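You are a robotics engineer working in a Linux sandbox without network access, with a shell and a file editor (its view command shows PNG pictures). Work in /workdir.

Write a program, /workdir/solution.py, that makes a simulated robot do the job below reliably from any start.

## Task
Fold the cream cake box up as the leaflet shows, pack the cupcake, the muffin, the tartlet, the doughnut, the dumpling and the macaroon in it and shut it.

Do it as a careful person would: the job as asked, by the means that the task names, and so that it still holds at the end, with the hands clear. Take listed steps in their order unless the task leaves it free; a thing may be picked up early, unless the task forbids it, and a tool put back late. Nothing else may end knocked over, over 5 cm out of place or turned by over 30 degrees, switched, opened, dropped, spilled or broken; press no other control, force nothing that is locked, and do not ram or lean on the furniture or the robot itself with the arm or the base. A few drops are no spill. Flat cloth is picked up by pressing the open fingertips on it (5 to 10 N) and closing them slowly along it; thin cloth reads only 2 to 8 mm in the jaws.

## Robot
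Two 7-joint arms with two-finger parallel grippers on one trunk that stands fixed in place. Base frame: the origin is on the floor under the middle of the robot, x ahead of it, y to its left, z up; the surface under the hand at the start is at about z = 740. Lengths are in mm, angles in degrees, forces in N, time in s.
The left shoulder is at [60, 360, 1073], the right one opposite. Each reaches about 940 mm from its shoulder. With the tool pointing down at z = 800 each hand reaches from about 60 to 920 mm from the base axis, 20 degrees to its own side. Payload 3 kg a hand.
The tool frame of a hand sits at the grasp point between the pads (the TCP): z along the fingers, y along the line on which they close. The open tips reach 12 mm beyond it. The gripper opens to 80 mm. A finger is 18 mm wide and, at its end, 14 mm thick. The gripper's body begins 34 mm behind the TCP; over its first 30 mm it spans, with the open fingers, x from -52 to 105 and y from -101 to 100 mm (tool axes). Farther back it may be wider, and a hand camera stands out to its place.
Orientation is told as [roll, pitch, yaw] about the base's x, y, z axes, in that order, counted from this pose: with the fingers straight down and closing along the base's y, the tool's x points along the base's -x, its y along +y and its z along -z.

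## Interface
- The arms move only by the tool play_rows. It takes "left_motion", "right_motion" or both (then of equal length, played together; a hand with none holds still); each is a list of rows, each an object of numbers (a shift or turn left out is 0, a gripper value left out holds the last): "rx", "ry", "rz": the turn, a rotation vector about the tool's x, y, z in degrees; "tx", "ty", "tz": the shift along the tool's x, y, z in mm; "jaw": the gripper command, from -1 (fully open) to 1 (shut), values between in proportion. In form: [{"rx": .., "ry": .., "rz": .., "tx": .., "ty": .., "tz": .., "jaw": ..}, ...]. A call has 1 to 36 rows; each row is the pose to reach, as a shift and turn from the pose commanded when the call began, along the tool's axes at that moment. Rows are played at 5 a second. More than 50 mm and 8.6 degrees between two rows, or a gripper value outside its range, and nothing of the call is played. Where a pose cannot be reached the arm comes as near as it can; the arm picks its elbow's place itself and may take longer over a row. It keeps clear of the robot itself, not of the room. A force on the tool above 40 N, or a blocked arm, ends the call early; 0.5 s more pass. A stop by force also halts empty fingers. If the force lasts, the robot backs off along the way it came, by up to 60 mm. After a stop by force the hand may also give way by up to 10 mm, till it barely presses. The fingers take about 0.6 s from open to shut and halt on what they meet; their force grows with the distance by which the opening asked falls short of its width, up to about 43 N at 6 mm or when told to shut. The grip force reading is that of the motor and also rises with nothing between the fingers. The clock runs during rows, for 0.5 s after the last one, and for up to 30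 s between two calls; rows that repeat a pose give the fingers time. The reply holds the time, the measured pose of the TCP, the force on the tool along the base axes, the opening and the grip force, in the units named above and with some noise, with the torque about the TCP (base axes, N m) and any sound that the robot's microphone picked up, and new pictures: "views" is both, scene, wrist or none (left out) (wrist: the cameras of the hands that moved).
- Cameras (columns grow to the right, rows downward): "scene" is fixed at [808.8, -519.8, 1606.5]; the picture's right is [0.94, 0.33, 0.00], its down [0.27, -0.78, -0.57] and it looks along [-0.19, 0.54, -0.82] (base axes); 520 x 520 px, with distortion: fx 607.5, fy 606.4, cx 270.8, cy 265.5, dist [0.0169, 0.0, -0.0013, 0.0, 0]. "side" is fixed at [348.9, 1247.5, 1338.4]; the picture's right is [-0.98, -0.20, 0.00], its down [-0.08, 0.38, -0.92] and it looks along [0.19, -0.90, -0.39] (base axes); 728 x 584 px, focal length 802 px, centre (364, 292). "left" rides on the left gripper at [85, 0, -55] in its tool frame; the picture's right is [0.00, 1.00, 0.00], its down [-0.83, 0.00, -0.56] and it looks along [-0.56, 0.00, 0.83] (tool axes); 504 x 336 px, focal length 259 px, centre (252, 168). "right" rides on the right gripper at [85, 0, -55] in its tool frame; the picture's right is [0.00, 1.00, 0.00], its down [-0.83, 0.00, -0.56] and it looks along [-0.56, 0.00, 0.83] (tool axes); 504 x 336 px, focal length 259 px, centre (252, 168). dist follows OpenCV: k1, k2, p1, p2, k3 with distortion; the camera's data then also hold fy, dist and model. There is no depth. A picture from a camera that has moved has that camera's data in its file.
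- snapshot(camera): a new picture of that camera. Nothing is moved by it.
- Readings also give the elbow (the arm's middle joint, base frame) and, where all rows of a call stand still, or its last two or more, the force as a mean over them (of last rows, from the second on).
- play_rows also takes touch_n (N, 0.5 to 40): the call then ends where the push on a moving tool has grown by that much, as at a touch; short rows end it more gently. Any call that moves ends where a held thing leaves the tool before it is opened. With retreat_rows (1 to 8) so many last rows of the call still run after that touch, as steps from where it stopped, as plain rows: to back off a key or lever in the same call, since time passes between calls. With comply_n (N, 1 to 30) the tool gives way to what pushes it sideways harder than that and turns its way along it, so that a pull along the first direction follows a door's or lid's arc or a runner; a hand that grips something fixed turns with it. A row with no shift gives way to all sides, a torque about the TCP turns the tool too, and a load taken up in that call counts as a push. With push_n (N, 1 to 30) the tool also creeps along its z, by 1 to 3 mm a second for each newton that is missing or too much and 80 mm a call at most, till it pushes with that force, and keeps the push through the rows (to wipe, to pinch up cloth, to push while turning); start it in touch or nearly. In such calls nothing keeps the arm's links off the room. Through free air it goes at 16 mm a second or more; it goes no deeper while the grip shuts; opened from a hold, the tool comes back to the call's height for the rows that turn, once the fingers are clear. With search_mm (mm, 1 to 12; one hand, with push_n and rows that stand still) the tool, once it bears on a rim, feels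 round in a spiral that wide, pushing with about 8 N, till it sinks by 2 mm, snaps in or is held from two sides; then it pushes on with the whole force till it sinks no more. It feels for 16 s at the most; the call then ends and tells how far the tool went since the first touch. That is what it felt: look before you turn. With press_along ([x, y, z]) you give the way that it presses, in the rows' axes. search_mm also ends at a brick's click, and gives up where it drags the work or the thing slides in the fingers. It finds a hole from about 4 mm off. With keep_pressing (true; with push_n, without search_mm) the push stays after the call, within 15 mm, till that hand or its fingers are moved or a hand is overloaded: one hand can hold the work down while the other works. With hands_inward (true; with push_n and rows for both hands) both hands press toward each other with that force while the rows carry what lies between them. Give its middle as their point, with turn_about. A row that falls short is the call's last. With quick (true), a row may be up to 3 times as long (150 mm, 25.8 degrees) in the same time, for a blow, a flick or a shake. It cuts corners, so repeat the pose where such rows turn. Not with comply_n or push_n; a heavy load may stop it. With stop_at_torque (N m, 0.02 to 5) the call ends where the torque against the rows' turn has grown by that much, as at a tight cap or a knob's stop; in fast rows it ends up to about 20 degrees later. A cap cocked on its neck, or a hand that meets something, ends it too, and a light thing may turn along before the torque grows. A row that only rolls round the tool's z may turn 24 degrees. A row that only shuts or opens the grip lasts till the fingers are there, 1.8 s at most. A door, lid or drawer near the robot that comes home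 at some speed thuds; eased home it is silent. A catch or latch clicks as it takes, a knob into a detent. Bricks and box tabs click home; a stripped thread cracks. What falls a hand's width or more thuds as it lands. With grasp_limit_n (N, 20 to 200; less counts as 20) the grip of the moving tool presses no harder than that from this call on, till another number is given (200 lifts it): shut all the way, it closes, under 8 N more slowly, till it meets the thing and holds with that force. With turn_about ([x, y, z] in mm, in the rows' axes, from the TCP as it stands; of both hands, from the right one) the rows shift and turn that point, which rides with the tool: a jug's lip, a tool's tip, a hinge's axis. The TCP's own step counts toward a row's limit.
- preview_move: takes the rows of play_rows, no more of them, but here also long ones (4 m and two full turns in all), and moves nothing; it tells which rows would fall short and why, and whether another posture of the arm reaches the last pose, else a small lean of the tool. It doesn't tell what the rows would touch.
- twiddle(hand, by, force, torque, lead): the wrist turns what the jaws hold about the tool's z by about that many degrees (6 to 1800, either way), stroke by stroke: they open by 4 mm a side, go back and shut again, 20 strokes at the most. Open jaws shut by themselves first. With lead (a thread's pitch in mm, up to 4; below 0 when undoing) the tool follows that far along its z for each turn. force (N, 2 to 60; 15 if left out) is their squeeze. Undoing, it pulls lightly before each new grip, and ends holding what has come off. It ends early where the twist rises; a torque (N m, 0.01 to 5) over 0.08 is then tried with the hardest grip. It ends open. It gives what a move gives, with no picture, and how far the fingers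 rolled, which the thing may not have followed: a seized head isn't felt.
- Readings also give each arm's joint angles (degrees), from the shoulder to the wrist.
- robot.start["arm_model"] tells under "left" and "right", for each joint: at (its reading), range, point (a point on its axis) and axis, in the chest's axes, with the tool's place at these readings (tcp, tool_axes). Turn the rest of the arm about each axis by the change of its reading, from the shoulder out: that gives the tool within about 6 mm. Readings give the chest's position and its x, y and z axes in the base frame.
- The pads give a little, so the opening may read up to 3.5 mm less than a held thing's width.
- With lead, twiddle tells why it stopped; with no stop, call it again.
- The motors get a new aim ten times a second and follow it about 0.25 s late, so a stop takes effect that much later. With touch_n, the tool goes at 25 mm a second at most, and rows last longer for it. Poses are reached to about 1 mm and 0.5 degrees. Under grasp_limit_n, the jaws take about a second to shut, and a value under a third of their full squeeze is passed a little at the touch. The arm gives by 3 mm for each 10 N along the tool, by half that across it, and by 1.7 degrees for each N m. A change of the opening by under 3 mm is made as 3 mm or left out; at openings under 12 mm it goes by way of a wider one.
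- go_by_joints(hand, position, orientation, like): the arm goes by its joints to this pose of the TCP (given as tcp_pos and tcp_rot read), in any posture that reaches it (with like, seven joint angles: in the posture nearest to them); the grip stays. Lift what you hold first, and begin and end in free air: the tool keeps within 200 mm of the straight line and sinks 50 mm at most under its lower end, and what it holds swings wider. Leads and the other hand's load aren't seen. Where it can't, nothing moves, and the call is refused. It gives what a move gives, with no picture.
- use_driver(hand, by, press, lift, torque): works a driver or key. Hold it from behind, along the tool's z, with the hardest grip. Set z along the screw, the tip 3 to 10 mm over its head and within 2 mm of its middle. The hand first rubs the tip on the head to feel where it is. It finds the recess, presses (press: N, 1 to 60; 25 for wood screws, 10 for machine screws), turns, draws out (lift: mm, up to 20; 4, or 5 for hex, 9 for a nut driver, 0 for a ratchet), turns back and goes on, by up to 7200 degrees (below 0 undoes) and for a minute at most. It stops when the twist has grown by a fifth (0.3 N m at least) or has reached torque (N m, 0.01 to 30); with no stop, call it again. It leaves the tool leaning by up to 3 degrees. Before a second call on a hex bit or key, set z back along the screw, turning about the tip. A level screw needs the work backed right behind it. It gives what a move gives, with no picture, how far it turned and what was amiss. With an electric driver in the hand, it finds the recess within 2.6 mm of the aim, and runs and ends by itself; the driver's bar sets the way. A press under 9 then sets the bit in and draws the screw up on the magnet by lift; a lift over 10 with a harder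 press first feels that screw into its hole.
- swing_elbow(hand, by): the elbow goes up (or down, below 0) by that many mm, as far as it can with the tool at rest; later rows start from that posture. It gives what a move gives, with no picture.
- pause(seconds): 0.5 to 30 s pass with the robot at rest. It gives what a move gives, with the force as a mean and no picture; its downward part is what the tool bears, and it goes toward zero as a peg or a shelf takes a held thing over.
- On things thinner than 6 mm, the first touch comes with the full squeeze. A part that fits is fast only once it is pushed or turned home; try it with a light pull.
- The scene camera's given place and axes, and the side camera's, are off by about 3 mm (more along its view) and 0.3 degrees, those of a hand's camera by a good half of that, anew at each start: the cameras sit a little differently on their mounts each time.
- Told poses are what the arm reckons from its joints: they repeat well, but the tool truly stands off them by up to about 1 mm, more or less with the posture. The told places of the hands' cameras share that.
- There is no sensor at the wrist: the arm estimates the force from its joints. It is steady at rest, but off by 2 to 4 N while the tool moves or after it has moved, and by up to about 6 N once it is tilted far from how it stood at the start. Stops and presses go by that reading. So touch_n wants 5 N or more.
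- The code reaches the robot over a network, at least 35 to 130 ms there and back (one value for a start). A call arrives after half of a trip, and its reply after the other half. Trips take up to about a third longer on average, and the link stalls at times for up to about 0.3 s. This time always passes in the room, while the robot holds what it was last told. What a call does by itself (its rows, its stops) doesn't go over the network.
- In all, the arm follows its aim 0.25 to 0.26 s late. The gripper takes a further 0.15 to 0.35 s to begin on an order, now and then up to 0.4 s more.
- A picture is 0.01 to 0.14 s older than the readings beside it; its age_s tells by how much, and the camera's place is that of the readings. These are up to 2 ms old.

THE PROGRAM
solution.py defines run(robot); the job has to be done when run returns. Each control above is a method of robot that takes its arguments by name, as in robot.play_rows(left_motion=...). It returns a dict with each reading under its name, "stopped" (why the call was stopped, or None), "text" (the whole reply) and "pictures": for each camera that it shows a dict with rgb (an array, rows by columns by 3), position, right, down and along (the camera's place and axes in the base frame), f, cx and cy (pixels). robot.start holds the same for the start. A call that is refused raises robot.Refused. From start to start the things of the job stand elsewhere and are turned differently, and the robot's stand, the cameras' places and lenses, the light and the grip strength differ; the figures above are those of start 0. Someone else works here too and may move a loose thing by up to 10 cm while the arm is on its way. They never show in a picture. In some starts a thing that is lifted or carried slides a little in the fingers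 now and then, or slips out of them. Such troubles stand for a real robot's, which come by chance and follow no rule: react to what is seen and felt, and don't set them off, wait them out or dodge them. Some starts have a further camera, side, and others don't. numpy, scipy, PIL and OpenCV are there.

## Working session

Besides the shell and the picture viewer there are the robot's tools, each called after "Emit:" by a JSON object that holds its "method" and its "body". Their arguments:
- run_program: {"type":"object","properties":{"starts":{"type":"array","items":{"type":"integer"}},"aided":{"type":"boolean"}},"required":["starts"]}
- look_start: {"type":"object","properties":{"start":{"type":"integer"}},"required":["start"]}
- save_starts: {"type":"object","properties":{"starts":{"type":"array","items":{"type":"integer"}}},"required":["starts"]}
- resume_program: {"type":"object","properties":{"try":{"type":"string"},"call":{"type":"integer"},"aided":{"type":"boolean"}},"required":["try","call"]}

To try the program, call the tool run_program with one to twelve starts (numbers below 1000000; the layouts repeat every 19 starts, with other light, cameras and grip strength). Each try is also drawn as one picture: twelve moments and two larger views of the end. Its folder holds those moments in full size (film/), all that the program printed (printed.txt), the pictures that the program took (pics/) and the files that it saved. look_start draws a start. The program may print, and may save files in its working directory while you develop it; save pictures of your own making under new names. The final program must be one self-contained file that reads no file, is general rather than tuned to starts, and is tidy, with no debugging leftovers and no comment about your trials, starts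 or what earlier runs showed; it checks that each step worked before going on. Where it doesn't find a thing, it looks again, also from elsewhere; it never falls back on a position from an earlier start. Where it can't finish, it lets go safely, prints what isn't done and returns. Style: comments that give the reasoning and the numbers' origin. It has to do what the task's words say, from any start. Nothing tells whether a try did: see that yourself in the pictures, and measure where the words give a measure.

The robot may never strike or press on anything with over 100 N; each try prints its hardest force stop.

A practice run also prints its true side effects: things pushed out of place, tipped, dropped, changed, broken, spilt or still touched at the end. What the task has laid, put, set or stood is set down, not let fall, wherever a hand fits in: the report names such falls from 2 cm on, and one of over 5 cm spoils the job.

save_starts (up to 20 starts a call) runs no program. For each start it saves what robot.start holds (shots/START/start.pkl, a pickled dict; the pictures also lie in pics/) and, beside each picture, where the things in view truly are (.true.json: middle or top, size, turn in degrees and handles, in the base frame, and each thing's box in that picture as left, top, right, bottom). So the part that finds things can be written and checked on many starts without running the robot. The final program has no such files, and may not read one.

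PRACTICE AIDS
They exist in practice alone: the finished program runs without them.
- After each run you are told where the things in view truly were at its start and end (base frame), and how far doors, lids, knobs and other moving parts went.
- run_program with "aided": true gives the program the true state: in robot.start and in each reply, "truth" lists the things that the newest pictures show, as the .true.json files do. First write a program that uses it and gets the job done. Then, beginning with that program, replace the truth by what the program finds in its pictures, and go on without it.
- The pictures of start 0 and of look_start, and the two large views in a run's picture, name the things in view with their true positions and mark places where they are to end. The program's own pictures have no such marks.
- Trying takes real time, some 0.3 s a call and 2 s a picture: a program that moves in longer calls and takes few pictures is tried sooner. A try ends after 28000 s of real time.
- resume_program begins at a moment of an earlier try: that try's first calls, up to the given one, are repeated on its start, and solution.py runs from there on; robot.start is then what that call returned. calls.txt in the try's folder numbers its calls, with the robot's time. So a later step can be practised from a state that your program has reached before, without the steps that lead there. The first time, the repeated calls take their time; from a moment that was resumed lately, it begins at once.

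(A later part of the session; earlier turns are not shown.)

```bash
cd /workdir && cat src/f_look.py
```

```text
# ---------------------------------------------------------------------------- keeping track
CAMERAS = ('scene',) + HANDS               # the side camera isn't always there


class Watcher(Planner):
    """Looks where everything is and how far the creases are folded."""

    def __init__(self, robot):
        super().__init__(robot)
        self.mounts = {name: np.zeros(6) for name in CAMERAS}
        self.table = None
        self.leaflet = np.zeros((0, 3))
        self.loose = []                     # pastries on the table
        self.boxed = []                     # pastries in the box
        self.guesses = []                   # what the last stroke may have made of the creases
        self.holder = None

    def views(self, *names):
        return [View(name, self.robot.snapshot(camera=name)['pictures'][name], self.mounts[name]) for name in names]

    def let_go(self):
        if self.holder:
            hand, self.holder = self.holder.hand, None
            here = self.pose(hand)._replace(w=self.aim[hand].w)
            self.move(hand, [here, shifted(here, 8 * UP)], 4)

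    def look_from(self, goals):
        legs = self.legs(goals) or self.legs(goals, pinch=9) or self.legs(goals, pinch=20)
        if legs is None:
            raise Setback('the hands bar each other')
        self.follow(legs)
        self.wait(0.5)
        for hand in goals:
            self.reckon_anew(hand)
        return self.views('scene', *goals)

    def look_out(self):
        """Both hands draw back over the ends of the box and look along it, so that no camera's sight is barred."""
        self.let_go()
        middle = self.box.point(0, 30, 300 if self.box.angles['back wall'] > 30 else 235)
        return self.look_from({'left': Pose(middle + [0, 200, 0], upright(-90), 80),
                               'right': Pose(middle + [0, -230, 0], upright(90), 80)})

    def look_round(self, reach):
        """Pictures from high up, `reach` mm ahead of the shoulders, that take in the whole table."""
        homes = {hand: self.home(hand, self.aim[hand]).p for hand in HANDS}
        return self.look_from({hand: Pose(np.array([self.arms[hand].shoulder[0] + reach, 0.7 * p[1], TABLE + 330]), upright(0), 80)
                               for hand, p in homes.items()})

    def survey(self):
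        """Finds everything. The flat blank also serves as a target that shows how the cameras sit."""
        def blank_in(views):
            # From afar, the blank's two ends look much alike.
            both = [fit_box(views, search_box(views, Box(570, 100, yaw), (280, 400, 88))) for yaw in (0, 180)]
            return max(both, key=lambda box: agreement(views, box_shape(box), 4))

        views = [View(name, self.robot.start['pictures'][name], self.mounts[name]) for name in CAMERAS]
        self.box = blank_in(views)
        self.note_leaflet(views)
        views = views[1:] + self.look_round(300)[1:] + self.look_out()
        self.box = fit_box(views, blank_in(views), mounts=True)
        if not borne_out(views, box_shape(self.box)):
            raise Setback('the blank is not to be seen')
        self.note_leaflet(views)
        self.table = find_table(views)
        self.note_pastries(views)

    def note_leaflet(self, views):
        self.things = self.leaflet = placed(board(np.linspace(0, 1, 16), np.linspace(-1, 1, 22)), *find_leaflet(views, self.box))

    def note_pastries(self, views):
        card = [self.box.place(name, k * along_outline(panel.outline, 10) + (1 - k) * panel.outline.mean(0))
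                for name, panel in PANELS.items() for k in (1, 0.7, 0.4, 0.1)]
        self.loose = find_pastries(views, np.vstack(card + [self.leaflet]), self.loose)[:PASTRIES - len(self.boxed)]
        self.avoid(self.loose + self.boxed)

    def avoid(self, pastries):
        self.things = np.vstack([self.leaflet] + [pastry_shape(*p)[0] for p in pastries])

    def look(self):
        """Brings all that is known up to date after a stroke."""
        def shape_at(box):
            best = max((box.bent(guess) for guess in self.guesses + [{}]), key=lambda b: agreement(views, box_shape(b), 6))
            return fit_box(views, best, [name for name, angle in best.angles.items()
                                         if name in moved and ('ear' not in name or angle < 25)])

        moved = {name for guess in self.guesses for name in guess}
        moved |= {PANELS[name].parent for name in moved if 'ear' in name}
        views = self.look_out()
        box = shape_at(self.box)
        if not borne_out(views, box_shape(box)):
            box = shape_at(fit_box(views, search_box(views, self.box, (160, 160, 48))))
            if not borne_out(views, box_shape(box)):
                raise Setback('the box is not to be made out')
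        ears = {name: ear_angle(views, box, name) for name in moved if 'ear' in name and box.angles[name] >= 25}
        self.box = box.bent(ears)
        if box.angles['front wall'] > 80:
            # The wall would spring back to less if its tabs weren't in their slots.
            self.box = self.box.bent(TRAY)
            if box.slope() < 60 or len(self.boxed) < PASTRIES:
                self.boxed = find_boxed(views[1:], box)
        self.guesses = []
        self.note_pastries(views)

    def search_table(self):
        self.note_pastries(self.look_round(300) + self.look_round(480)[1:])

    def confirm(self, *hands):
        """A last, close look before a hand sets to work, in case the box has been moved meanwhile."""
        views = self.views('scene', *hands)
        box = fit_box(views, self.box)
        if not borne_out(views, box_shape(box)) or np.linalg.norm(box.rim() - self.box.rim(), axis=1).max() > 12:
            raise Setback('the box has been moved')
        self.box = box
        return views
```

```bash
cd /workdir && cat src/g_fold.py
```

```text
# ---------------------------------------------------------------------------- folding
PRESS = 27             # N with which one hand pins the card while the other folds
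JAW_STEP = 3.2         # the jaws make no smaller moves
SPAN = 76              # opening at which one pad works an edge while the other finger rests behind the crease
ROLL_OPENING = 28
# These three creases' angles on the way. The inner wall has to curl first: coming in low, it drags the ears along.
ROLL = [(15, 14, 6), (18, 24, 11), (20, 38, 13), (24, 52, 13), (28, 66, 12), (40, 64, 10), (52, 62, 9), (64, 60, 8),
        (74, 60, 8), (82, 62, 8), (86, 72, 9), (88, 82, 10)]


def overbend(rest):
    """Creases keep 63 % of the bend beyond their first 7 degrees, if it is held for some seconds."""
    return rest / 0.63 + 7.4


def fork(box, name, spot, heading, flip, bite, sink):
    """An open hand with one pad at a spot on a panel's free edge, `bite` mm of it below that edge.

    The other fingertip keeps the card down behind the crease, `sink` mm deep; while it presses, the
    jaws close so that it needn't slide. With no sink it rides in the air instead.
    """
    reach = SPAN + FINGER / 2
    edge = box.place(name, [spot], 0)[0]
    line = edge - box.place(PANELS[name].parent, [spot - reach * np.array(cos_sin(heading))], CARD - (sink or 0))[0]
    roll = np.degrees(np.arcsin(unit(line)[2]) - np.arcsin(bite / np.linalg.norm(line)))
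    c, s = cos_sin(-3 if sink is None else min(roll, 14 if bite else 11))
    out = unit(line * [1, 1, 0])
    across, down = c * out + s * UP, s * out - c * UP
    opening = SPAN - JAW_STEP * round((reach - line @ across) / JAW_STEP) * ((sink or 0) > 0)
    R = np.column_stack([np.cross(flip * across, down), flip * across, down])
    return Pose(edge + (bite - TIP) * down - opening / 2 * across, R, opening)


def tongs(box, name, along, back, flip, bite, squeeze):
    """An open hand astride a crease: one fingertip presses the card down `back` mm behind it, and
    the other pad reaches `bite` mm past the panel's free edge."""
    panel, reach = PANELS[name], SPAN + FINGER / 2
    spot = (panel.hinge + panel.length * panel.out + along * np.cross(UP, panel.out))[:2]
    edge = box.place(name, [spot], 0)[0]
    anchor = box.place(panel.parent, [spot - (panel.length + back) * panel.out[:2]], CARD - 5)[0]
    out, ray = box.axes @ panel.out, box.frame(name)[0] @ panel.out
    down, bite = -UP, min(bite, edge[2] - TABLE - 3) if ray @ out > 0 else bite
    for _ in range(4):
        lip = edge + bite * (down if down @ out > -ray @ out else -ray)
        across = unit(lip - anchor)
        down = across[2] * out - (across @ out) * UP
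    opening = SPAN - JAW_STEP * round((reach - (lip - anchor) @ across + squeeze) / JAW_STEP)
    R = np.column_stack([np.cross(flip * across, down), flip * across, down])
    return Pose(lip - TIP * down - (opening + squeeze) / 2 * across, R, opening)


def behind(box, name, along, R, bite, clear=0.0):
    """Shut fingertips behind a rising panel: `bite` mm below its edge at first, on its outer face beyond upright."""
    panel, out = PANELS[name], box.axes @ PANELS[name].out
    ray, across = box.frame(name)[0] @ panel.out, np.cross(UP, out)
    c, s = ray @ out, ray[2]
    face = s * out - c * UP
    edge = box.crease(name)[0] + along * across + panel.length * ray + CARD / 2 * face
    corners = np.array(list(product((-HALF_FINGER, HALF_FINGER), (-FINGER, FINGER), (TIP,)))) @ R.T
    if c >= 0:
        # While the panel is low it takes some squeeze for friction to lift it.
        lead = ((corners - bite * R[:, 2]) @ out).min() + np.interp(c, (0.35, 0.85), (0, 3))
        return Pose(edge + (clear - lead) * out - (min(bite, edge[2] - TABLE - 3) + corners[:, 2].min()) * UP, R, 0)
    lead = corners[np.argmin(corners @ face)]
    return Pose(edge - bite * ray + clear * face - lead + (lead @ across) * across, R, 0)


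def behind_ear(box, name, R, lean, angle, clear=0.0):
    """Shut fingertips against an ear's outer face, 38 mm from its crease.

    A push higher up would tip the side inward and dig the ear's end into the card. So the tool leans
    till the tips lead the fingers' wider roots, and they rise as they go, which keeps that end up.
    """
    middle, out, inward = box.crease(name)
    c, s = cos_sin(angle)
    inward = unit(inward * [1, 1, 0])
    ray, face = c * out + s * inward, s * out - c * inward
    R = turn(np.cross(UP, face), lean) @ R
    u, v, _ = box.local(middle)
    corners = np.array(list(product((-HALF_FINGER, HALF_FINGER), (-FINGER, FINGER), (0,)))) @ R.T
    root = box.point(np.sign(u) * 101, v, np.interp(angle, (15, 90, 145), (7, 20, 15)))
    point = root + 38 * ray + ((corners @ face).max() + CARD / 2 + clear) * face
    return Pose(point - TIP * R[:, 2] - corners[:, 2].min() * UP, R, 0)


def roller(box, R, angles, clear=0.0):
    """Parted fingers, one behind the other, with the first one's back against the inner wall's edge."""
    box, ahead = box.bent(dict(zip(FRONT, angles))), box.heading(90)
    if sum(angles) < 90:
        spot = box.place('inner wall', [(0, -167)], 0)[0] + 7 * R[:, 2]
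    else:
        spot = box.place('inner wall', [(0, -159)], 0)[0]
    return Pose(spot - TIP * R[:, 2] - (ROLL_OPENING / 2 + FINGER + clear) * ahead, R, ROLL_OPENING)


def stirrup(box, R, angle, clear=0.0):
    """Parted fingers that lean back, so that the rear pad gets behind the front wall while the other
    finger stays above the ears. Once the inner wall has been bent, it no longer pulls that wall up."""
    tool = turn(box.heading(0), np.interp(angle, (50, 90), (32, 18))) @ R
    ahead = np.sign(tool[:, 1] @ box.heading(90)) * tool[:, 1]
    corner = box.bent({'front wall': angle}).place('front wall', [(0, -119.6)], 0)[0]
    lip = corner + 7 * (tool[:, 2] if angle < 65 else -unit(corner - box.point(0, -78)))
    return Pose(lip - TIP * tool[:, 2] + (18 - clear) * ahead, tool, 36)


def astride_wall(box, R, z, opening, pitch=0):
    """Fingertips at that height, with the outer pad on the upright front wall; folded double, that is 9.5 mm thick."""
    tool = R @ turn([0, 1, 0], pitch)
    return Pose(box.point(0, -78.3 + max(opening, 9.5) / 2, z) - TIP * tool[:, 2], tool, opening)


def hovering(pose):
    return at_height(pose, max(pose.p[2] + 15, TABLE + HOVER + TIP))


class Folder(Watcher):
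    """The strokes that fold the card. In each, one hand pins the card down and the other works."""

    def placings(self, gain):
        """Yields distinct placings, the roomiest first, to which the box can be slid and that are better by `gain`."""
        rim = self.box.local(self.box.rim(25))
        leaflet, pastries = KDTree(self.leaflet[:, :2]), KDTree(self.loose + [(0, 0)])
        inward = np.array([unit([-y, x]) for x, y in np.roll(self.table, -1, 0) - self.table])
        now = np.r_[self.box.origin[:2], self.box.yaw]

        def gaps(placing):
            points = placed(rim, *placing)[:, :2]
            return np.array([leaflet.query(points)[0].min(), pastries.query(points)[0].min() - CUP,
                             (points @ inward.T - (self.table * inward).sum(1)).min()])

        def cost(placing):
            # A palm overhangs the edge that it works by 70 mm, a pair of fingers by 60. The right arm
            # has farthest to go: it reaches 790 mm with the tool upright.
            cramped = np.maximum([100, 65, 15] - gaps(placing), 0) / [25, 15, 15]
            far = max(0, np.linalg.norm(placing[:2] - self.arms['right'].shoulder[:2]) - 690) / 50
            return cramped @ cramped + far ** 2 + (wrap(placing[2]) / 15) ** 2 + np.linalg.norm(placing - now) / 150

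        steps = np.arange(-160, 161, 20)
        placings = now + grid(steps, steps, np.arange(-48, 49, 8))
        costs = np.array([cost(placing) for placing in placings])
        least = np.minimum([12, 12, -20], gaps(now) - [2, 2, 15])
        given = [now]
        for goal in placings[np.argsort(costs)[:(costs < cost(now) - gain).sum()]]:
            distinct = np.linalg.norm((given - goal) * [1, 1, 3], axis=1).min() > 35
            if distinct and all((gaps(placing) >= least).all() for placing in np.linspace(now, goal, 16)):
                given.append(goal)
                yield goal

    def slide(self, placing):
        """Rubber grips the card better than the table does, so two fingertips on the floor take the box along."""
        now = np.r_[self.box.origin[:2], self.box.yaw]
        boxes = [Box(*x) for x in np.linspace(now, placing, int(np.linalg.norm((placing - now) * [1, 1, 2]) / 5) + 2)]
        options = []
        for hand, yaw, pitch in product(HANDS, range(0, 360, 45), (0, 15)):
            way = [tip_at(box.point(0, 15, CARD), upright(box.yaw + yaw, pitch), 70) for box in boxes]
            if hand_gap(way[0], self.standing()) > 2:
                options.append(Option(hand, [way[0], way[-1]], pitch / 20, way))
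        options = self.in_reach(self.clear_of_things(options, self.leaflet))[0]
        if not options:
            raise Setback('no hand can slide the box')
        hand, _, _, way = min(options, key=lambda option: option.cost)
        sink = self.arms[hand].give(way[0].p, -10 * UP)
        self.travel(OTHER[hand], self.home(OTHER[hand], self.aim[OTHER[hand]]))
        self.travel(hand, hovering(way[0]))
        self.confirm(hand)
        self.move(hand, [shifted(pose, sink) for pose in way] + [shifted(way[-1], z * UP) for z in (-3, 0, 5, 15)])
        self.box = Box(*placing, self.box.angles)

    def holds(self, moving):
        """Ways to pin the card with shut fingertips: on the floor, or where that is too near, on a flat wall beside it."""
        rows = (-60, -30, 0, 30, 60)
        spots = list(product((-80, -45, 0, 45, 80), rows))
        for side, s in (('left side', -1), ('right side', 1)):
            if side not in moving and not self.box.angles[side]:
                spots += [(120 * s, v) for v in rows]
        for name, v in (('front wall', -105), ('back wall', 105)):
            if max(moving.values()) >= 90 and name not in moving and not self.box.angles[name]:
                spots += [(u, v) for u in (-70, 0, 70)]
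        options = []
        for spot, yaw, pitch in product(spots, range(0, 360, 30), (-17, 0, 20, 35)):
            pose = tip_at(self.box.point(*spot, CARD), upright(self.box.yaw + yaw, pitch), 0)
            options += [Option(hand, [pose, hovering(pose)], abs(pitch) / 40, spot) for hand in HANDS]
        return options

    def press(self, hold):
        """The arm's stiffness changes with its posture, so the second half of the press goes by the force felt."""
        hand, pose = hold.hand, hold.poses[0]
        sink = self.arms[hand].give(pose.p, -PRESS / 2 * UP)
        self.holder = hold
        self.move(hand, [shifted(pose, UP * z) for z in (6, 3)] + [shifted(pose, sink * k) for k in np.linspace(0, 1, 4)])
        if self.force(hand)[2] < PRESS / 4:
            raise Setback('the card is not pinned')
        self.move(hand, [shifted(pose, sink * min(2, PRESS / self.force(hand)[2]))], 2)

    def part_way(self, moving, k):
        return {name: self.box.angles[name] + k * (angle - self.box.angles[name]) for name, angle in moving.items()}

    def set_up(self, strokes, moving, pair_cost, holds=None):
        """Pins the card with one hand and brings the other one over the start of the best stroke."""
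        def moved(options, box):
            R = box.axes @ self.box.axes.T
            return [x._replace(poses=[Pose(box.point(*self.box.local(p)), R @ tool, w) for p, tool, w in x.poses]) for x in options]

        boxes = [self.box.bent(self.part_way(moving, k)) for k in (0, 0.5, 0.75, 1)]
        holds = holds or self.holds(moving)
        for spare, (stroke, hold) in product((22, 7), islice(self.pairs(strokes, holds, pair_cost, boxes), 12)):
            legs = self.legs({hold.hand: shifted(hold.poses[0], UP * 12), stroke.hand: stroke.poses[0]})
            # The arms lean toward each other as they work, and the card may shift.
            nearer = spare * unit(hold.poses[0].p - stroke.poses[-1].p)
            work = [(hold.hand, hold.poses[:1]), (stroke.hand, [shifted(pose, nearer) for pose in stroke.poses + stroke.poses[:1]])]
            if legs and self.rehearse(legs + work):
                self.follow(legs)
                self.press(hold)
                self.confirm(stroke.hand)
                self.guesses = [self.part_way(moving, k) for k in np.linspace(0.08, 1, 12)]
                return stroke
        for placing in islice(self.placings(-25), 20):
            there = [Box(*placing, box.angles) for box in boxes]
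            if len(list(islice(self.pairs(moved(strokes, there[0]), moved(holds, there[0]), pair_cost, there), 6))) == 6:
                self.slide(placing)
                break
        raise Setback('the hands found no room at the ' + next(iter(moving)))

    def lean_in(self, hand, out, wanted):
        """Both arms are springy, so they lean toward each other until the force is there."""
        for _ in range(3):
            missing = wanted - self.force(hand) @ out
            if missing < 1.2:
                break
            # The holder slides at 0.7 of its downward force, which its own push may lessen.
            held = self.force(OTHER[hand])
            pushes = {hand: -missing * out,
                      OTHER[hand]: np.clip(12 + held @ out, 0, missing) * out - max(0, PRESS - 1 - held[2]) * UP}
            self.play({h: [shifted(self.aim[h], self.arms[h].give(self.aim[h].p, f) + 0.1 * f)]
                       for h, f in pushes.items()}, 2.5)

    def lift_edge(self, hand, first, stages, out, force, grounded):
        """Presses a pad against an edge and takes it up by friction, for as long as the edge stays on."""
        holder, pinned = OTHER[hand], self.aim[OTHER[hand]]
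        beside = shifted(first, 5 * out)
        self.move(hand, [shifted(beside, z * UP) for z in (30, 12, 5, 3, 1.5, 0, -1 * grounded)])
        # Where the table has stopped the hand, that height is the true one.
        level = UP * (self.pose(hand).p[2] - beside.p[2] - 0.8) * grounded
        self.move(hand, [shifted(first, level - 3 * out)], 2)
        for way in stages:
            self.lean_in(hand, out, force)
            offset = self.aim[hand].p - first.p
            self.move(hand, [shifted(pose, offset) for pose in way])
            first = way[-1]
            if self.force(hand) @ out < force / 3 - 3:
                break
        self.wait(3)
        self.play({holder: [pinned], hand: [shifted(first, 12 * out)]}, 4)

    def edge_height(self, name, spot):
        return self.box.place(name, [spot], 0)[0, 2] - TABLE

    def pry(self, name, spots, moving, force):
        """Gets the edge of a panel up, which bends the creases in `moving` to those angles."""
        def pose_at(how, k):
            box = self.box.bent({n: np.interp(k, (0, 1 if angle else 0.4), (self.box.angles[n], angle))
                                 for n, angle in moving.items()})
            # A finger that pressed the card on the table would rob a pad with no bite of its slight hold.
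            sink = min(10 * k, 2.5) if bite else -min(1 + 10 * k, 2)
            return fork(box, name, *how, bite, sink if name == next(iter(moving)) else None)

        def pair_cost(stroke, hold):
            # The push has to aim at the holding hand, or the card swivels.
            spot, heading, _ = stroke.how
            return (np.subtract(hold.how, spot) @ cos_sin(heading + 90) / 20) ** 2

        height = self.edge_height(name, spots[0][0])
        bite = min(height - 2, 12) if height > 4 else 0
        strokes = []
        for hand, (spot, heading), flip in product(HANDS, spots, (1, -1)):
            how = spot, heading, flip
            start = shifted(pose_at(how, 0), 5 * self.box.heading(heading))
            strokes.append(Option(hand, [hovering(start), start, pose_at(how, 1)], 0, how))
        hand, _, _, how = self.set_up(strokes, moving, pair_cost)
        out = self.box.heading(how[1])
        # With no bite a loaded edge creeps off the pad in a few seconds, so there is no time to feel for the force.
        hurry = bite == 0 and force > 10
        way = [pose_at(how, k) for k in np.linspace(0, 1, 14 if hurry else 24)[1:]]
        stages = [way] if hurry else [way[:5], way[5:9], way[9:]]
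        self.lift_edge(hand, pose_at(how, 0), stages, out, force, bite == 0)
        # The panel springs back after the finger, which has to be past its whole arc before it rises.
        self.move(hand, [shifted(self.aim[hand], max(0, (pose_at(how, 0.3).p - self.aim[hand].p) @ out + 8) * out)], 12)

    def push_over(self, name, peak):
        """Bends a side that stands off the table to that angle and holds it there while the crease sets."""
        def pose_at(how, angle, clear=0.0):
            return behind(self.box.bent({name: angle}), name, *how, 8, clear)

        start, sign, strokes = self.box.angles[name], PANELS[name].out[0], []
        for hand, along, yaw, pitch in product(HANDS, (-52, -18, 18, 52), range(0, 360, 90), (-12, 0, 15)):
            how = along, upright(self.box.yaw + yaw, pitch)
            first = pose_at(how, start, 9)
            strokes.append(Option(hand, [hovering(first), first, pose_at(how, peak)], abs(pitch) / 8, how))
        # From 134 degrees on, the ears meet the flat walls and give way outward.
        moving = {name: peak, **{ear: -25 for ear, panel in PANELS.items() if panel.parent == name}}
        hand, _, _, how = self.set_up(strokes, moving, lambda a, b: ((sign * a.how[0] - b.how[1]) / 40) ** 2)
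        self.move(hand, self.rows(hand, [pose_at(how, start, 9)], 20)
                  + [pose_at(how, start, 4)] + [pose_at(how, a) for a in np.r_[np.linspace(start, 130, 22), np.linspace(133, peak, 8)]])
        self.wait(5)
        self.move(hand, [pose_at(how, a) for a in np.linspace(peak, 95, 6)[1:]] + [pose_at(how, 70, 6)], 20)

    def fold_side(self, name):
        s = PANELS[name].out[0]
        if self.box.angles[name] < 18:
            # The pad holds a flat edge with 15 to 20 N: with less it slips, with more it rides over.
            self.pry(name, [((142 * s, v), 90 - 90 * s) for v in range(-60, 61, 15)], {name: 55}, 17.5 if self.box.angles[name] < 5 else 14)
        else:
            self.push_over(name, 153)

    def fold_ear(self, name, rest):
        now, peak = self.box.angles[name], overbend(rest)
        # The danger is greatest half way, so that is where the fingers' flat face should meet the ear.
        ahead = self.box.bent({name: 55}).frame(name)[0][:, 2]
        strokes = []
        for hand, yaw, lean, sway in product(HANDS, range(0, 360, 30), (8, 15), (0, 12)):
            R = turn(self.box.heading(0 if hand == 'right' else 180), sway) @ upright(self.box.yaw + yaw)
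            start, *way = (behind_ear(self.box, name, R, lean, *at) for at in ((now, 14), (55, 0), (peak, 0)))
            # 33 mm up, at the ear's top, each finger stands out 9 mm more than at its tip.
            _, across, down = unit(ahead * [1, 1, 0]) @ way[0].R
            lead = 33 * down - 9 * abs(across)
            if lead > 0:
                strokes.append(Option(hand, [hovering(start), start] + way, max(0, 6 - lead) / 2 + sway / 12, (R, lean)))
        hand, _, _, how = self.set_up(strokes, {name: peak}, lambda a, b: np.linalg.norm(a.poses[1].p - b.poses[0].p) / 300)
        self.move(hand, [behind_ear(self.box, name, *how, now, 14)], 20)
        self.move(hand, [behind_ear(self.box, name, *how, angle) for angle in np.linspace(now, peak, 15)], touch_n=20)
        self.wait(4)
        self.move(hand, [behind_ear(self.box, name, *how, angle, 2) for angle in np.linspace(peak, rest - 15, 5)[1:]], 20)

    def roll_front(self):
        """Curls the inner wall over the ears while the front wall rises, then pinches the two together."""
        def way(R):
            if now[0] > 35 and sum(now) > 115:
                return [stirrup(self.box, R, now[0], 8)] + [stirrup(self.box, R, a) for a in np.linspace(now[0], 90, 8)]
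            return [roller(self.box, R, now, 8)] + [roller(self.box, R, x) for x in [now] + ROLL if sum(x) >= sum(now)]

        now = [self.box.angles[name] for name in FRONT]
        strokes = []
        for hand, yaw in product(HANDS, (0, 180)):
            R = upright(self.box.yaw + yaw)
            poses = way(R)
            strokes.append(Option(hand, [hovering(poses[0]), poses[0], poses[-6], astride_wall(self.box, R, 10, ROLL_OPENING)], 0, R))
        hand, _, _, R = self.set_up(strokes, dict(zip(FRONT, LOCKED)), lambda a, b: abs(b.how[0]) / 30 + b.how[1] / 100)
        self.guesses += [dict(zip(FRONT, angles)) for angles in ROLL]
        self.move(hand, way(R)[:1], 12)
        self.move(hand, way(R), 14)
        self.move(hand, [astride_wall(self.box, R, z, ROLL_OPENING) for z in (38, 3, 7)], 3, touch_n=25)
        self.lock_front(hand, R)

    def lock_front(self, hand, R):
        def at(*where):
            return astride_wall(self.box, R, *where)

        # The tabs ride on the floor, so the inner wall has to rise by 3 mm between the pads. Rocking lets it.
        self.move(hand, [at(7, opening) for opening in (20, 13) for _ in range(4)])
        for _ in range(4):
            self.move(hand, [at(7, 6.6, pitch) for pitch in (0, 0, 4, 8, 4, 0, -4, -8, -4, 0, 0)])
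            if self.pose(hand).w < 10.5:
                break
        # The tabs are now over their slots. A pull down takes them in, a press on the top seats them.
        self.move(hand, [at(-1, 6.6)] * 3, 2)
        self.move(hand, [at(4, 12)] * 4 + [at(8, 24)] * 4, 3)
        self.move(hand, [at(58, 24)] * 2 + [at(58, 0)] * 4, 15)
        self.move(hand, [shifted(at(46, 0), self.arms[hand].give(self.aim[hand].p, -25 * UP))] * 3, 2)
        self.move(hand, [at(55, 0)], 4)

    def fold_front(self):
        if self.edge_height('inner wall', (0, -167.6)) < 14:
            self.pry('inner wall', [((u, -167.6), -90) for u in (0, -20, 20)], dict(zip(FRONT, (30, 24, 12))), 17.5)
        else:
            self.roll_front()

    def tip_tray(self):
        """Breaks the back crease by tipping the tray up while the back wall is pinned; the lid then hovers.
        Lifted by its far end, the lid might give way at its own crease instead."""
        def pose_at(how, angle, opening):
            u, R = how
            return Pose(hinge + turn(axis, angle) @ (self.box.point(u, -44, 43) - hinge), R, opening)

        hinge, axis, strokes = self.box.point(0, 76.5), self.box.heading(180), []
        for u, yaw, lean in product((-99, 99), (90, 270), (3, -2)):
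            how = u, turn(axis, lean) @ upright(self.box.yaw + yaw)
            strokes.append(Option('right', [hovering(pose_at(how, 0, 24)), pose_at(how, 0, 24), pose_at(how, 41, 0)], 0, how))
        holds = [Option('left', [pose, hovering(pose)], 0, (u, 90)) for u, pitch in product((-17, 17), (41, 44))
                 for pose in [tip_at(self.box.point(u, 90, CARD), upright(self.box.yaw + 90, pitch), 0)]]
        how = self.set_up(strokes, {'back wall': 8}, lambda a, b: 0, holds).how
        self.guesses += [{'back wall': angle} for angle in range(10, 26, 2)]
        self.move('right', [pose_at(how, 0, 24)] * 2 + [pose_at(how, 0, 1)] * 5, 12)
        self.move('right', [pose_at(how, angle, 1) for angle in np.r_[2:44:2, 42, 42:0:-4, 1]])
        self.move('right', [pose_at(how, 1, 24)] * 4)

    def pinch_over(self, name, along, peak):
        """Overbends a wing between the jaws, so that no sideways push can swivel the box."""
        def pose_at(how, angle):
            box = self.box.bent({name: angle, 'back wall': 0, 'lid': 0})
            return tongs(box, name, along, back, *how, np.interp(angle, (start, start + 15, 110), (0, 7, 4)))

        def ready(how):
            return shifted(pose_at(how, start), 4 * self.box.axes @ PANELS[name].out)._replace(w=80)

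        start = self.box.angles[name]
        back = SPAN + 3 - PANELS[name].length * cos_sin(start)[0]
        # A deeper bite needs more force but less roll, of which the wrist has little near the shoulder.
        strokes = [Option(hand, [shifted(ready(how), 60 * UP), ready(how), pose_at(how, 115), pose_at(how, peak)], how[1] / 3, how)
                   for hand in HANDS for how in product((1, -1), (10, 14, 18))]
        hand, _, _, how = self.set_up(strokes, {name: peak, 'back wall': 0}, lambda a, b: abs(b.how[0]) / 40 + abs(b.how[1]) / 60)
        self.move(hand, [ready(how)], 15)
        self.move(hand, [pose_at(how, angle) for angle in np.linspace(start, peak, 34)])
        self.wait(4)
        self.move(hand, [shifted(self.aim[hand], z * UP) for z in (3, 8, 16, 30, 55)])

    def fold_on_lid(self, name):
        """Wings and flap are too short to be lifted flat. With the lid hovering, a pad gets under them."""
        s = PANELS[name].out[0]
        # A wing is taken at its corner and pushed toward the tray, since only there the other hand finds room.
        spots = [((129.8 * s, 244), 90 - 46 * s)] if s else [((u, 299), 90) for u in (0, -50, 50)]
        if s and self.box.angles[name] > 25:
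            self.pinch_over(name, -25 * s, 162)
        elif self.edge_height(name, spots[0][0]) < 8:
            self.tip_tray()
        else:
            self.pry(name, spots, {name: 75, 'back wall': 0, 'lid': 0}, 14)
```

```bash
cd /workdir && cat src/h_pack.py src/i_shut.py src/j_job.py src/z_run.py
```

```text
# ---------------------------------------------------------------------------- packing
# Two rows of three with 7 mm between the cups, so that slanting jaws find room in the gaps. The
# back row comes first, so that nothing is carried over what is packed.
SLOTS = [(u, v) for v in (31, -22) for u in (0, 53, -53)]
GRIP_HEIGHT = 21       # of the TCP over a cup's foot: the pads then meet its rim
# The pads touch a cup at 44.6 mm. A firm pastry then resists with 3 N a mm, a soft one with 0.5,
# and 7 N dents them. So the jaws are asked for less, try by try, till a light force is felt.
SQUEEZES = (43.7, 42.4)
LIGHT_GRIP = 1.2


class Packer(Folder):
    def grips(self, spot, floor, opening, others):
        """Ways for a hand to come down round a cup that stands at this spot and height."""
        things = np.vstack([self.leaflet, self.standing(spacing=4)] + [pastry_shape(*p)[0] for p in others])
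        options = []
        for yaw, pitch in product(range(0, 360, 15), (0, 14, 35)):
            pose = Pose(np.r_[spot[:2], TABLE + floor + GRIP_HEIGHT], upright(self.box.yaw + yaw, pitch), opening)
            gap = min(hand_gap(shifted(pose, z * UP), things) for z in (0, 15, 30, 55))
            if gap > 0.5:
                options += [Option(hand, [hovering(pose), pose], pitch / 10 + 8 / (gap + 1), pitch) for hand in HANDS]
        return self.in_reach(options)[0]

    def free_slots(self, others):
        slots = [self.box.point(*slot)[:2] for slot in SLOTS]
        return [slot for slot in slots if all(np.linalg.norm(slot - p) > 2 * CUP for p in others)]

    def errands(self):
        """Yields what could be moved next and where to, the best first. Each place is a spot and its height."""
        middle, everything = self.box.origin[:2], self.loose + self.boxed
        slots = self.free_slots([])
        astray = [(p, CARD) for p in self.boxed if np.linalg.norm(slots - p, axis=1).min() > 12]
        sources = astray + [(p, 0) for p in sorted(self.loose, key=lambda p: np.linalg.norm(p - middle))]
        for source in sources:
            for slot in self.free_slots([p for p in everything if p is not source[0]]):
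                yield source, (slot, CARD)
        # The hand has to lean to reach far, but can't lean in the box. It then sets the pastry down half way.
        taken = np.vstack([self.box.rim()[:, :2], self.leaflet[:, :2], *everything])
        for source, spot in product(sources, (self.box.point(u, v)[:2] for v in (-170, -240) for u in (0, -80, 80))):
            if np.linalg.norm(taken - spot, axis=1).min() > 75 and cv2.pointPolygonTest(self.table, tuple(spot), True) > 50:
                yield source, (spot, 0)

    def go_for_pastry(self):
        """Takes a hand high over the next pastry. Returns that hand and its poses for taking and for setting down."""
        for (spot, floor), goal in self.errands():
            others = [p for p in self.loose + self.boxed if p is not spot]
            ways = [(take.cost + put.cost + abs(arm.yaw(take.poses[0]) - arm.yaw(put.poses[0])) / 60, take, put)
                    for take, put in product(self.grips(spot, floor, 52 if floor else 58, others), self.grips(*goal, 50, others))
                    if (take.hand, take.how) == (put.hand, put.how) for arm in [self.arms[take.hand]]]
            for _, take, put in sorted(ways, key=lambda way: way[0])[:4]:
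                hand, other = take.hand, OTHER[take.hand]
                legs = self.legs({other: self.home(other, self.aim[other]), hand: shifted(take.poses[0], 60 * UP)})
                if legs and self.rehearse(legs + [(hand, take.poses + put.poses)]):
                    self.follow(legs)
                    return hand, take.poses[1], put.poses[1]
        raise Setback('no pastry can be taken')

    def centre_on(self, hand, pose):
        """The pose, moved to where the hand's own camera sees the pastry."""
        self.wait(0.5)
        views = self.views('scene', hand)
        floor = pose.p[2] - TABLE - GRIP_HEIGHT
        if floor < 1:
            self.note_pastries(views)
            spot = min(self.loose, key=lambda p: np.linalg.norm(p - pose.p[:2]), default=pose.p[:2])
            spot = fit(views[1:], lambda p: pastry_shape(*p), spot, [6, 6])
            if np.linalg.norm(spot - pose.p[:2]) > 14 or not borne_out(views[1:], pastry_shape(*spot)):
                raise Setback('the pastry has been moved')
            pose = pose._replace(p=np.r_[spot, pose.p[2]])
        self.avoid([p for p in self.loose + self.boxed if np.linalg.norm(p - pose.p[:2]) > CUP])
        if hand_gap(pose, self.things) < -2:
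            raise Setback('something has been put in the way')
        return pose

    def grip_lightly(self, hand, pose):
        for opening in SQUEEZES:
            # The last step is as short as can be, since a fast touch makes the jaws bite.
            self.move(hand, [pose._replace(w=opening + k * JAW_STEP) for k in (2, 1, 0) for _ in range(4)])
            forces = []
            for _ in range(3):
                self.wait(0.5)
                forces.append(self.reply[hand + '_grip_force'])
            if np.mean(forces) > LIGHT_GRIP:
                break

    def carry(self, hand, goal):
        """Keeps a pastry just higher than the others wherever the walls allow, in case it slips."""
        def lowered(pose):
            low = at_height(pose, TABLE + GRIP_HEIGHT + 38)
            return low if hand_gap(low, walls) > 45 else pose

        walls, start = np.vstack([self.standing(), self.leaflet]), self.aim[hand]
        way = self.route(hand, hovering(start), hovering(goal)._replace(w=start.w), self.aim[OTHER[hand]], 6)
        if way is None:
            raise Setback('there is no way to carry the pastry')
        self.move(hand, [shifted(start, 4 * UP), lowered(hovering(start))], 8)
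        if empty_handed(*self.views(hand), self.pose(hand)):
            raise Dropped('the pastry is not in the fingers')
        self.move(hand, [lowered(pose) for pose in self.rows(hand, way, 16, hovering(start))] + way[-1:], 20)

    def set_down(self, hand, pose):
        pose = pose._replace(w=self.aim[hand].w)
        self.move(hand, [hovering(pose), shifted(pose, 8 * UP), shifted(pose, 3 * UP), pose], 9)
        self.move(hand, [shifted(pose, z * UP)._replace(w=50) for z in (0, 0, 0, 0, 6, 14, 24, 36, 50)])

    def pack_one(self):
        if not self.loose:
            self.search_table()
        hand, take, put = self.go_for_pastry()
        take = self.centre_on(hand, take)
        self.move(hand, [hovering(take)], 20)
        take = self.centre_on(hand, take)
        self.move(hand, [hovering(take), take], 10)
        self.grip_lightly(hand, take)
        try:
            self.carry(hand, put)
            slot = self.box.local(put.p)
            views = self.confirm(hand, OTHER[hand])
            put = put._replace(p=self.box.point(*slot))
            if any(np.linalg.norm(p - put.p[:2]) < 1.8 * CUP for p in find_boxed(views[1:2], self.box, 0.55)):
                raise Setback('the place in the box is taken')
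        except Dropped:
            raise
        except Setback:
            # The jaws open for a fresh look, so the pastry first goes back to where it stood.
            self.move(hand, [hovering(self.aim[hand])], 10)
            self.set_down(hand, take)
            raise
        self.set_down(hand, put)

# ---------------------------------------------------------------------------- shutting
# Back wall, lid and the fingers' reach under the lid, as the two rise together under a light push.
RISE = np.array([(0, 0, 3), (5, 5, 5), (12, 10, 8), (18, 13, 11), (26, 14, 14), (35, 14, 17), (45, 12, 20), (75, 12, 20),
                 (88, 14, 20), (90, 25, 20), (90, 60, 20)], float)


def lid_at(box, back, lid):
    return box.bent({'back wall': back, 'lid': lid})


def scoop(box, along, slope, clear=0.0):
    """Shut fingers, leaning back, behind the front edge of a lid that has risen by `slope` degrees in all."""
    back, lid, bite = (np.interp(slope, RISE[:, :2].sum(1), column) for column in RISE.T)
    box, R = lid_at(box, back, lid), upright(box.yaw + 90, 45)
    _, ray, inward = box.frame('lid')[0].T
    lip = box.place('lid', [(along, 263.5)], 0)[0] + bite * (R[:, 2] if R[:, 2] @ inward < 0 else -ray)
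    return Pose(lip + clear * box.heading(90) - R @ [np.copysign(HALF_FINGER, R[:, 0] @ inward), 0, TIP], R, 0)


def astride(box, flip, back, lid):
    """One fingertip on the lid, 62 mm from its crease, and the other behind the back wall."""
    slope = 180 - back - lid
    roll = min(36, slope + 14)
    (c, s), behind = cos_sin(roll), box.heading(90)
    across, down = s * UP - c * behind, -s * behind - c * UP
    R = np.column_stack([np.cross(flip * across, down), flip * across, down])
    spot = lid_at(box, back, lid).place('lid', [(0, 119.7 + 62)], -FINGER / 2 * abs(cos_sin(slope - roll)[1]))[0]
    return Pose(spot - TIP * down - (32 + FINGER / 2) * across, R, 64)


def from_the_front(box, v, z, pitch, opening):
    """A hand that leans away from the lid, with the leading edge of its fingertips at that place."""
    R = upright(box.yaw + 90, -pitch)
    return Pose(box.point(0, v, z) - R @ [-HALF_FINGER, 0, TIP], R, opening)


class Shutter(Packer):
    def raise_lid(self, peak, seconds):
        """Stands the back wall up with the lid, till that slopes by `peak` degrees, and lets them spring back."""
        # Where the lid lies too low for the fingers, they meet its slanting flap, which does as well.
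        first = max(7, self.box.slope() - 3)
        strokes = [Option('left', [hovering(scoop(self.box, u, first, 40))]
                          + [scoop(self.box, u, *at) for at in ((first, 40), (57, 0), (peak, 0))], abs(u) / 30, u) for u in (0, -30, 30)]
        holds = [Option('right', [pose, hovering(pose)], 0, (u, -74)) for u in (0, -20, -40, 20) for pitch in (0, -20, -40)
                 for pose in [tip_at(self.box.point(u, -74, 46), upright(self.box.yaw + 90, pitch), 0)]]
        u = self.set_up(strokes, {'back wall': 88, 'lid': peak - 95}, lambda a, b: abs(a.how - b.how[0]) / 40, holds).how
        self.guesses += [{'back wall': back, 'lid': lid} for back in (35, 45, 55) for lid in (5, 15, 25)]
        self.move('left', [scoop(self.box, u, first, 40)] * 2, 20)
        self.move('left', [scoop(self.box, u, first)], 5)
        self.move('left', [scoop(self.box, u, slope) for slope in np.arange(peak, first, -4)[::-1]], 15)
        self.wait(seconds)
        self.move('left', [scoop(self.box, u, slope) for slope in np.linspace(peak, 0.38 * peak, 14)]
                  + [scoop(self.box, u, 0.38 * peak, 50)], 25)

    def shut_lid(self):
        """The left hand brings the lid down. The right one first keeps the box from sliding away."""
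        now, behind = (self.box.angles['back wall'], self.box.angles['lid']), self.box.heading(90)
        for flip in (-1, 1):
            first, stop = shifted(astride(self.box, flip, *now), 70 * behind), from_the_front(self.box, -95, 39, 40, 70)
            legs = self.legs({'left': first, 'right': stop})
            if legs and self.rehearse(legs + [('left', [astride(self.box, flip, 90, 75)])]):
                break
        else:
            raise Setback('the hands found no room at the lid')
        self.follow(legs)
        self.confirm('right')
        box = self.box
        self.guesses = [{'back wall': back, 'lid': lid, 'lid flap': flap} for back in (45, 58, 70, 88)
                        for lid, flap in ((20, 45), (35, 45), (45, 65), (58, 65), (75, 75), (92, 88))]
        self.box = box.bent(self.guesses[-1])
        try:
            self.move('right', [from_the_front(box, -79, 39, 40, 70)], 6)
            self.move('left', [shifted(astride(box, flip, *now), 45 * behind)]
                      + [astride(box, flip, *np.maximum(at, now)) for at in ((65, 35), (80, 40), (90, 42), (90, 50), (90, 57))], 12)
            self.move('right', [from_the_front(box, -119, 39, 40, 70)], 20)
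            self.move('left', [astride(box, flip, 90, lid) for lid in (66, 70, 75)], 6)
            self.tuck_flap(box, flip)
        finally:
            self.move('right', [shifted(self.aim['right'], -45 * behind)], 15)
            self.move('left', [shifted(self.aim['left'], 60 * UP + k * behind) for k in (20, 80)], 8)

    def tuck_flap(self, box, flip):
        """The right hand bends the flap in and guides it past the front wall like a shoehorn."""
        def span():
            a, b = self.pose('left'), self.pose('right')
            return (a.p + a.R @ [0, -flip * a.w / 2, TIP] - b.p - b.R @ [-HALF_FINGER, 0, TIP]) @ box.heading(90)

        self.move('right', [from_the_front(box, -110, 50, 10, 0)], 20)
        self.move('right', [from_the_front(box, -66, 50, 10, 0)], 3.5)
        # The flap's end has to be 6 mm inside the inner wall, which is 150 mm from the back of the box.
        for _ in range(3):
            if span() > 144.5:
                self.move('right', [shifted(self.aim['right'], min(span() - 143.3, 12) * box.heading(90))], 3)
        # Card that slides under loaded fingertips jerks unless it goes very slowly.
        self.move('left', [astride(box, flip, 90, lid) for lid in (80, 84, 87)], 1)
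        self.move('right', [from_the_front(box, -90, 50, 18, 0)], 8)
        self.move('left', [astride(box, flip, 90, 94)], 1.2)
        self.wait(5)

# ---------------------------------------------------------------------------- the job
class Job(Shutter):
    def keep_looking(self, look):
        for _ in range(3):
            try:
                return look()
            except Setback as setback:
                print('Looking again:', setback)
        raise Unfinished('the work cannot be seen')

    def attempt(self, stroke, *arguments):
        try:
            stroke(*arguments)
        except Setback as setback:
            print('Setback:', setback)
        self.keep_looking(self.look)

    def until(self, done, what, stroke, *arguments, tries=7):
        """Repeats a stroke until it is seen to have worked."""
        for _ in range(tries):
            if not done():
                self.attempt(stroke, *arguments)
        if not done():
            raise Unfinished(what)

    def fold(self, name, enough, stroke, *arguments):
        self.until(lambda: self.box.angles[name] >= enough, f'the {name} does not stay folded', stroke, *arguments)

    def withdraw(self):
        """Lets go, and takes each hand straight up as far as it will go."""
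        for hand in HANDS:
            with suppress(Setback):
                pose = self.aim[hand]._replace(w=min(80, self.pose(hand).w + 8))
                self.move(hand, [pose] * 4 + [at_height(pose, max(pose.p[2], TABLE + 230))], 10)

    def make_room(self):
        for _ in range(3):
            placing = next(self.placings(1.5), None)
            if placing is None:
                break
            self.attempt(self.slide, placing)

    def fold_up(self):
        if self.box.angles['front wall'] < 80:
            self.make_room()
            # A side that stands would be in the way of the hand that holds while the other one is lifted.
            for enough, name in product((18, 81), ('right side', 'left side')):
                self.fold(name, enough, self.fold_side, name)
            # Ears left a little open are pushed home by their wall and so lie close against it.
            for (end, rest), side in product((('front', 77), ('back', 84)), HANDS):
                self.fold(f'{side} {end} ear', rest - 15, self.fold_ear, f'{side} {end} ear', rest)
            self.fold('front wall', 80, self.fold_front)
        self.make_room()
        for side in HANDS:
            self.fold(side + ' lid wing', 82, self.fold_on_lid, side + ' lid wing')
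        # The lid has no catch. It is held by its flap's spring against the inner wall, so that is bent only half way.
        self.fold('lid flap', 30, self.fold_on_lid, 'lid flap')
        # Let go at once, the lid falls back far enough to be out of the way of the packing.
        self.until(lambda: self.box.slope() > 30, 'the lid does not rise', self.raise_lid, 102, 0.5)

    def pack(self):
        self.until(lambda: len(self.boxed) == PASTRIES, 'some pastries are not in the box', self.pack_one, tries=3 * PASTRIES)

    def shut(self):
        self.until(lambda: self.box.slope() > 58, 'the lid does not rise', self.raise_lid, 134, 4)
        self.until(lambda: self.box.slope() > 176, 'the lid does not stay shut', self.shut_lid, tries=4)


def run(robot):
    job = Job(robot)
    steps = [('folding the box', job.fold_up), ('packing the pastries', job.pack), ('shutting the lid', job.shut)]
    try:
        job.keep_looking(job.survey)
        while steps:
            steps[0][1]()
            steps.pop(0)
        print('The box is folded, packed and shut.')
    except Unfinished as reason:
        print(f'Not done, since {reason}:', ', '.join(name for name, _ in steps))
        job.withdraw()
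```

```bash
cd /workdir && cat dev/mk.py && cat dev/sm.sh dev/lg.sh && ls dev && cat dev/y1.py dev/y3.py 2>/dev/null; cat dev/lib.py; cat dev/ed.py
```

```text
# mk.py experiment [run_folder mark_index]  -> builds solution.py (dev version); prints call number for resume
import sys,glob,pickle,base64,os
src=''.join(open(f).read() for f in sorted(glob.glob('/workdir/src/[a-y]_*.py')))
st=None
if len(sys.argv)>2:
    d=glob.glob(f'/workdir/runs/{sys.argv[2]}')[0]
    st=pickle.load(open(d+'/marks.pkl','rb'))[int(sys.argv[3])]
    n=[l.split()[0] for l in open(d+'/calls.txt') if l.split()[0].isdigit() and float(l.split()[1])<=st['t']+0.051 and 'snapshot' not in l and 'preview' not in l]
    print('resume',os.path.basename(d),'call',n[-1],st['name'])
s='\nimport pickle,base64\nSTATE=pickle.loads(base64.b64decode(%r))\n'%base64.b64encode(pickle.dumps(st))
open('/workdir/solution.py','w').write(src+s+open('/workdir/dev/harness.py').read()+open(f'/workdir/dev/{sys.argv[1]}.py').read())
#!/bin/bash
# summary of runs: sm.sh 103 [width]
for d in /workdir/runs/$1*; do echo "=== $(basename $d)"; grep -E '^(!|[0-9])' $d/log.txt | sed 's/fold_//; s/ real [0-9]*//; s/ t[0-9]* v/ v/; s/  */ /g; s/\[ /[/g; s/\. / /g; s/\.\]/]/g; s/Setback: //; s/the force on the tool passed its limit at //' | tr -d "'" | cut -c1-${2:-110} | paste -sd'|'; done
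#!/bin/bash
# lg.sh run from to
sed -n "/^== $2 /,/^${3:-$2} /p" /workdir/runs/$1/log.txt | grep -v "rehearsal failed" | sed 's/  */ /g; s/\[ /[/g; s/ \]/]/g' | cut -c1-${4:-150}
a.png
b.png
c.png
crop.py
dry.py
dry2_old.py
e.py
e1.py
e2.py
e3.py
e4.py
e5.py
e6.py
e7.py
ed.py
exp.py
feas.py
harness.py
kin.py
lg.sh
lib.py
lib0.py
mk.py
mk.sh
mont.png
mont.py
ortho.py
over.py
prev.pkl
sm.sh
src_ctx4
src_ctx6
src_diag
t.py
t1.py
t2.py
t3.py
t4.py
tile.py
top.py
x1.py
x10.py
x11.py
x12.py
x13.py
x14.py
x15.py
x16.py
x17.py
x18.py
x19.py
x2.py
x20.py
x21.py
x22.py
x23.py
x3.py
x4.py
x5.py
x6.py
x7.py
x8.py
x9.py
y1.py
y2.py
y3.py
y4.py
y5.py
def run(robot):
    d=Dev(robot)
    try:
        if not STATE: d.keep_looking(d.survey)
        d.fold_up(); d.pack(); d.shut()
    except Unfinished as e: print('UNFINISHED',e)
class X(Dev):
    def move(s,h,way,step=45,**k):
        if len(way)>8 and step==14:
            for i in range(0,len(way),2):
                super().move(h,way[i:i+2],step); s.see(h,'scene','left','side') if 0 else s.see(h,'scene','left')
        elif k.get('touch_n')==25:
            R=way[0].R
            for z in (44,41,38,35,31,27):
                super().move(h,[astride_wall(s.box,R,z,28)],2); s.see(h,'scene','left',tag=z)
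                if s.force(h)[2]>24: break
            raise Unfinished('x')
        else: super().move(h,way,step,**k)
def run(robot):
    d=X(robot)
    try: d.attempt(d.fold_front)
    except Unfinished: pass
import glob,pickle,json,time,sys
exec(''.join(open(f).read() for f in sorted(glob.glob('/workdir/src/[a-y]_*.py'))))
np.set_printoptions(suppress=True,linewidth=200,precision=1)
def draw(view,shapes,sc=1.5,pts=()):
    im=cv2.resize(np.ascontiguousarray(np.asarray(view.picture['rgb'])[...,::-1]),None,fx=sc,fy=sc,interpolation=cv2.INTER_CUBIC)
    for sh in shapes:
        px=view.project(np.vstack(sh)); mix,out=view.silhouette(sh,px); P=mix@np.nan_to_num(px); e=view.edges(P,out,3)
        for q,x in zip(P,e): cv2.circle(im,tuple(int(round(v)) for v in (q+.5)*sc-.5),1,(255,0,0) if abs(x)<1.2 else (0,0,255),-1)
    for p in pts:
        for q in view.project(p):
            if np.isfinite(q).all(): cv2.circle(im,tuple(int(round(v)) for v in (q+.5)*sc-.5),1,(255,0,255),-1)
    return im
def tile(ims,cols,f='/workdir/dev/a.png'):
    H=max(i.shape[0] for i in ims); W=max(i.shape[1] for i in ims)
    ims=[cv2.copyMakeBorder(i,0,H-i.shape[0],0,W-i.shape[1],0) for i in ims]
    while len(ims)%cols: ims.append(ims[0]*0)
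    cv2.imwrite(f,np.vstack([np.hstack(ims[i:i+cols]) for i in range(0,len(ims),cols)]))
def shot(n,cams=('scene','left','right')):
    s=pickle.load(open(f'/workdir/shots/{n}/start.pkl','rb')); T={t['name']:t for c in('scene','side','left','right') for t in json.load(open(f'/workdir/shots/{n}/pics/000_{c}.true.json'))['things']}
    return [View(c,s['pictures'][c],np.zeros(6)) for c in cams],T,s
FOOD=('cupcake','muffin','tartlet','doughnut','dumpling','macaroon')
def load(run,v):
    d=pickle.load(open(f'/workdir/runs/{run}/v{v:03}.pkl','rb')); st=d['state']
    class R:
        Refused=KeyError
        start=dict(st['reply'],arm_model=st['arm_model'])
        def preview_move(s,**k): return {'text':''}
    s=Job(R()); s.aim={h:Pose(*p) for h,p in st['aim'].items()}; s.box=Box(*st['box']); s.__dict__.update(st['keep'])
    return s,[View(n,p,s.mounts[n]) for n,p in d['pics'].items()],d['T']
def sub(f,*ps):
    f='/workdir/'+f; s=open(f).read()
    for a,b in ps:
        assert a in s,(f,a); s=s.replace(a,b)
    open(f,'w').write(s)
def cut(f,a,b,new):
    f='/workdir/'+f; s=open(f).read(); i=s.index(a); j=s.index(b,i) if b else len(s); open(f,'w').write(s[:i]+new+s[j:])
```

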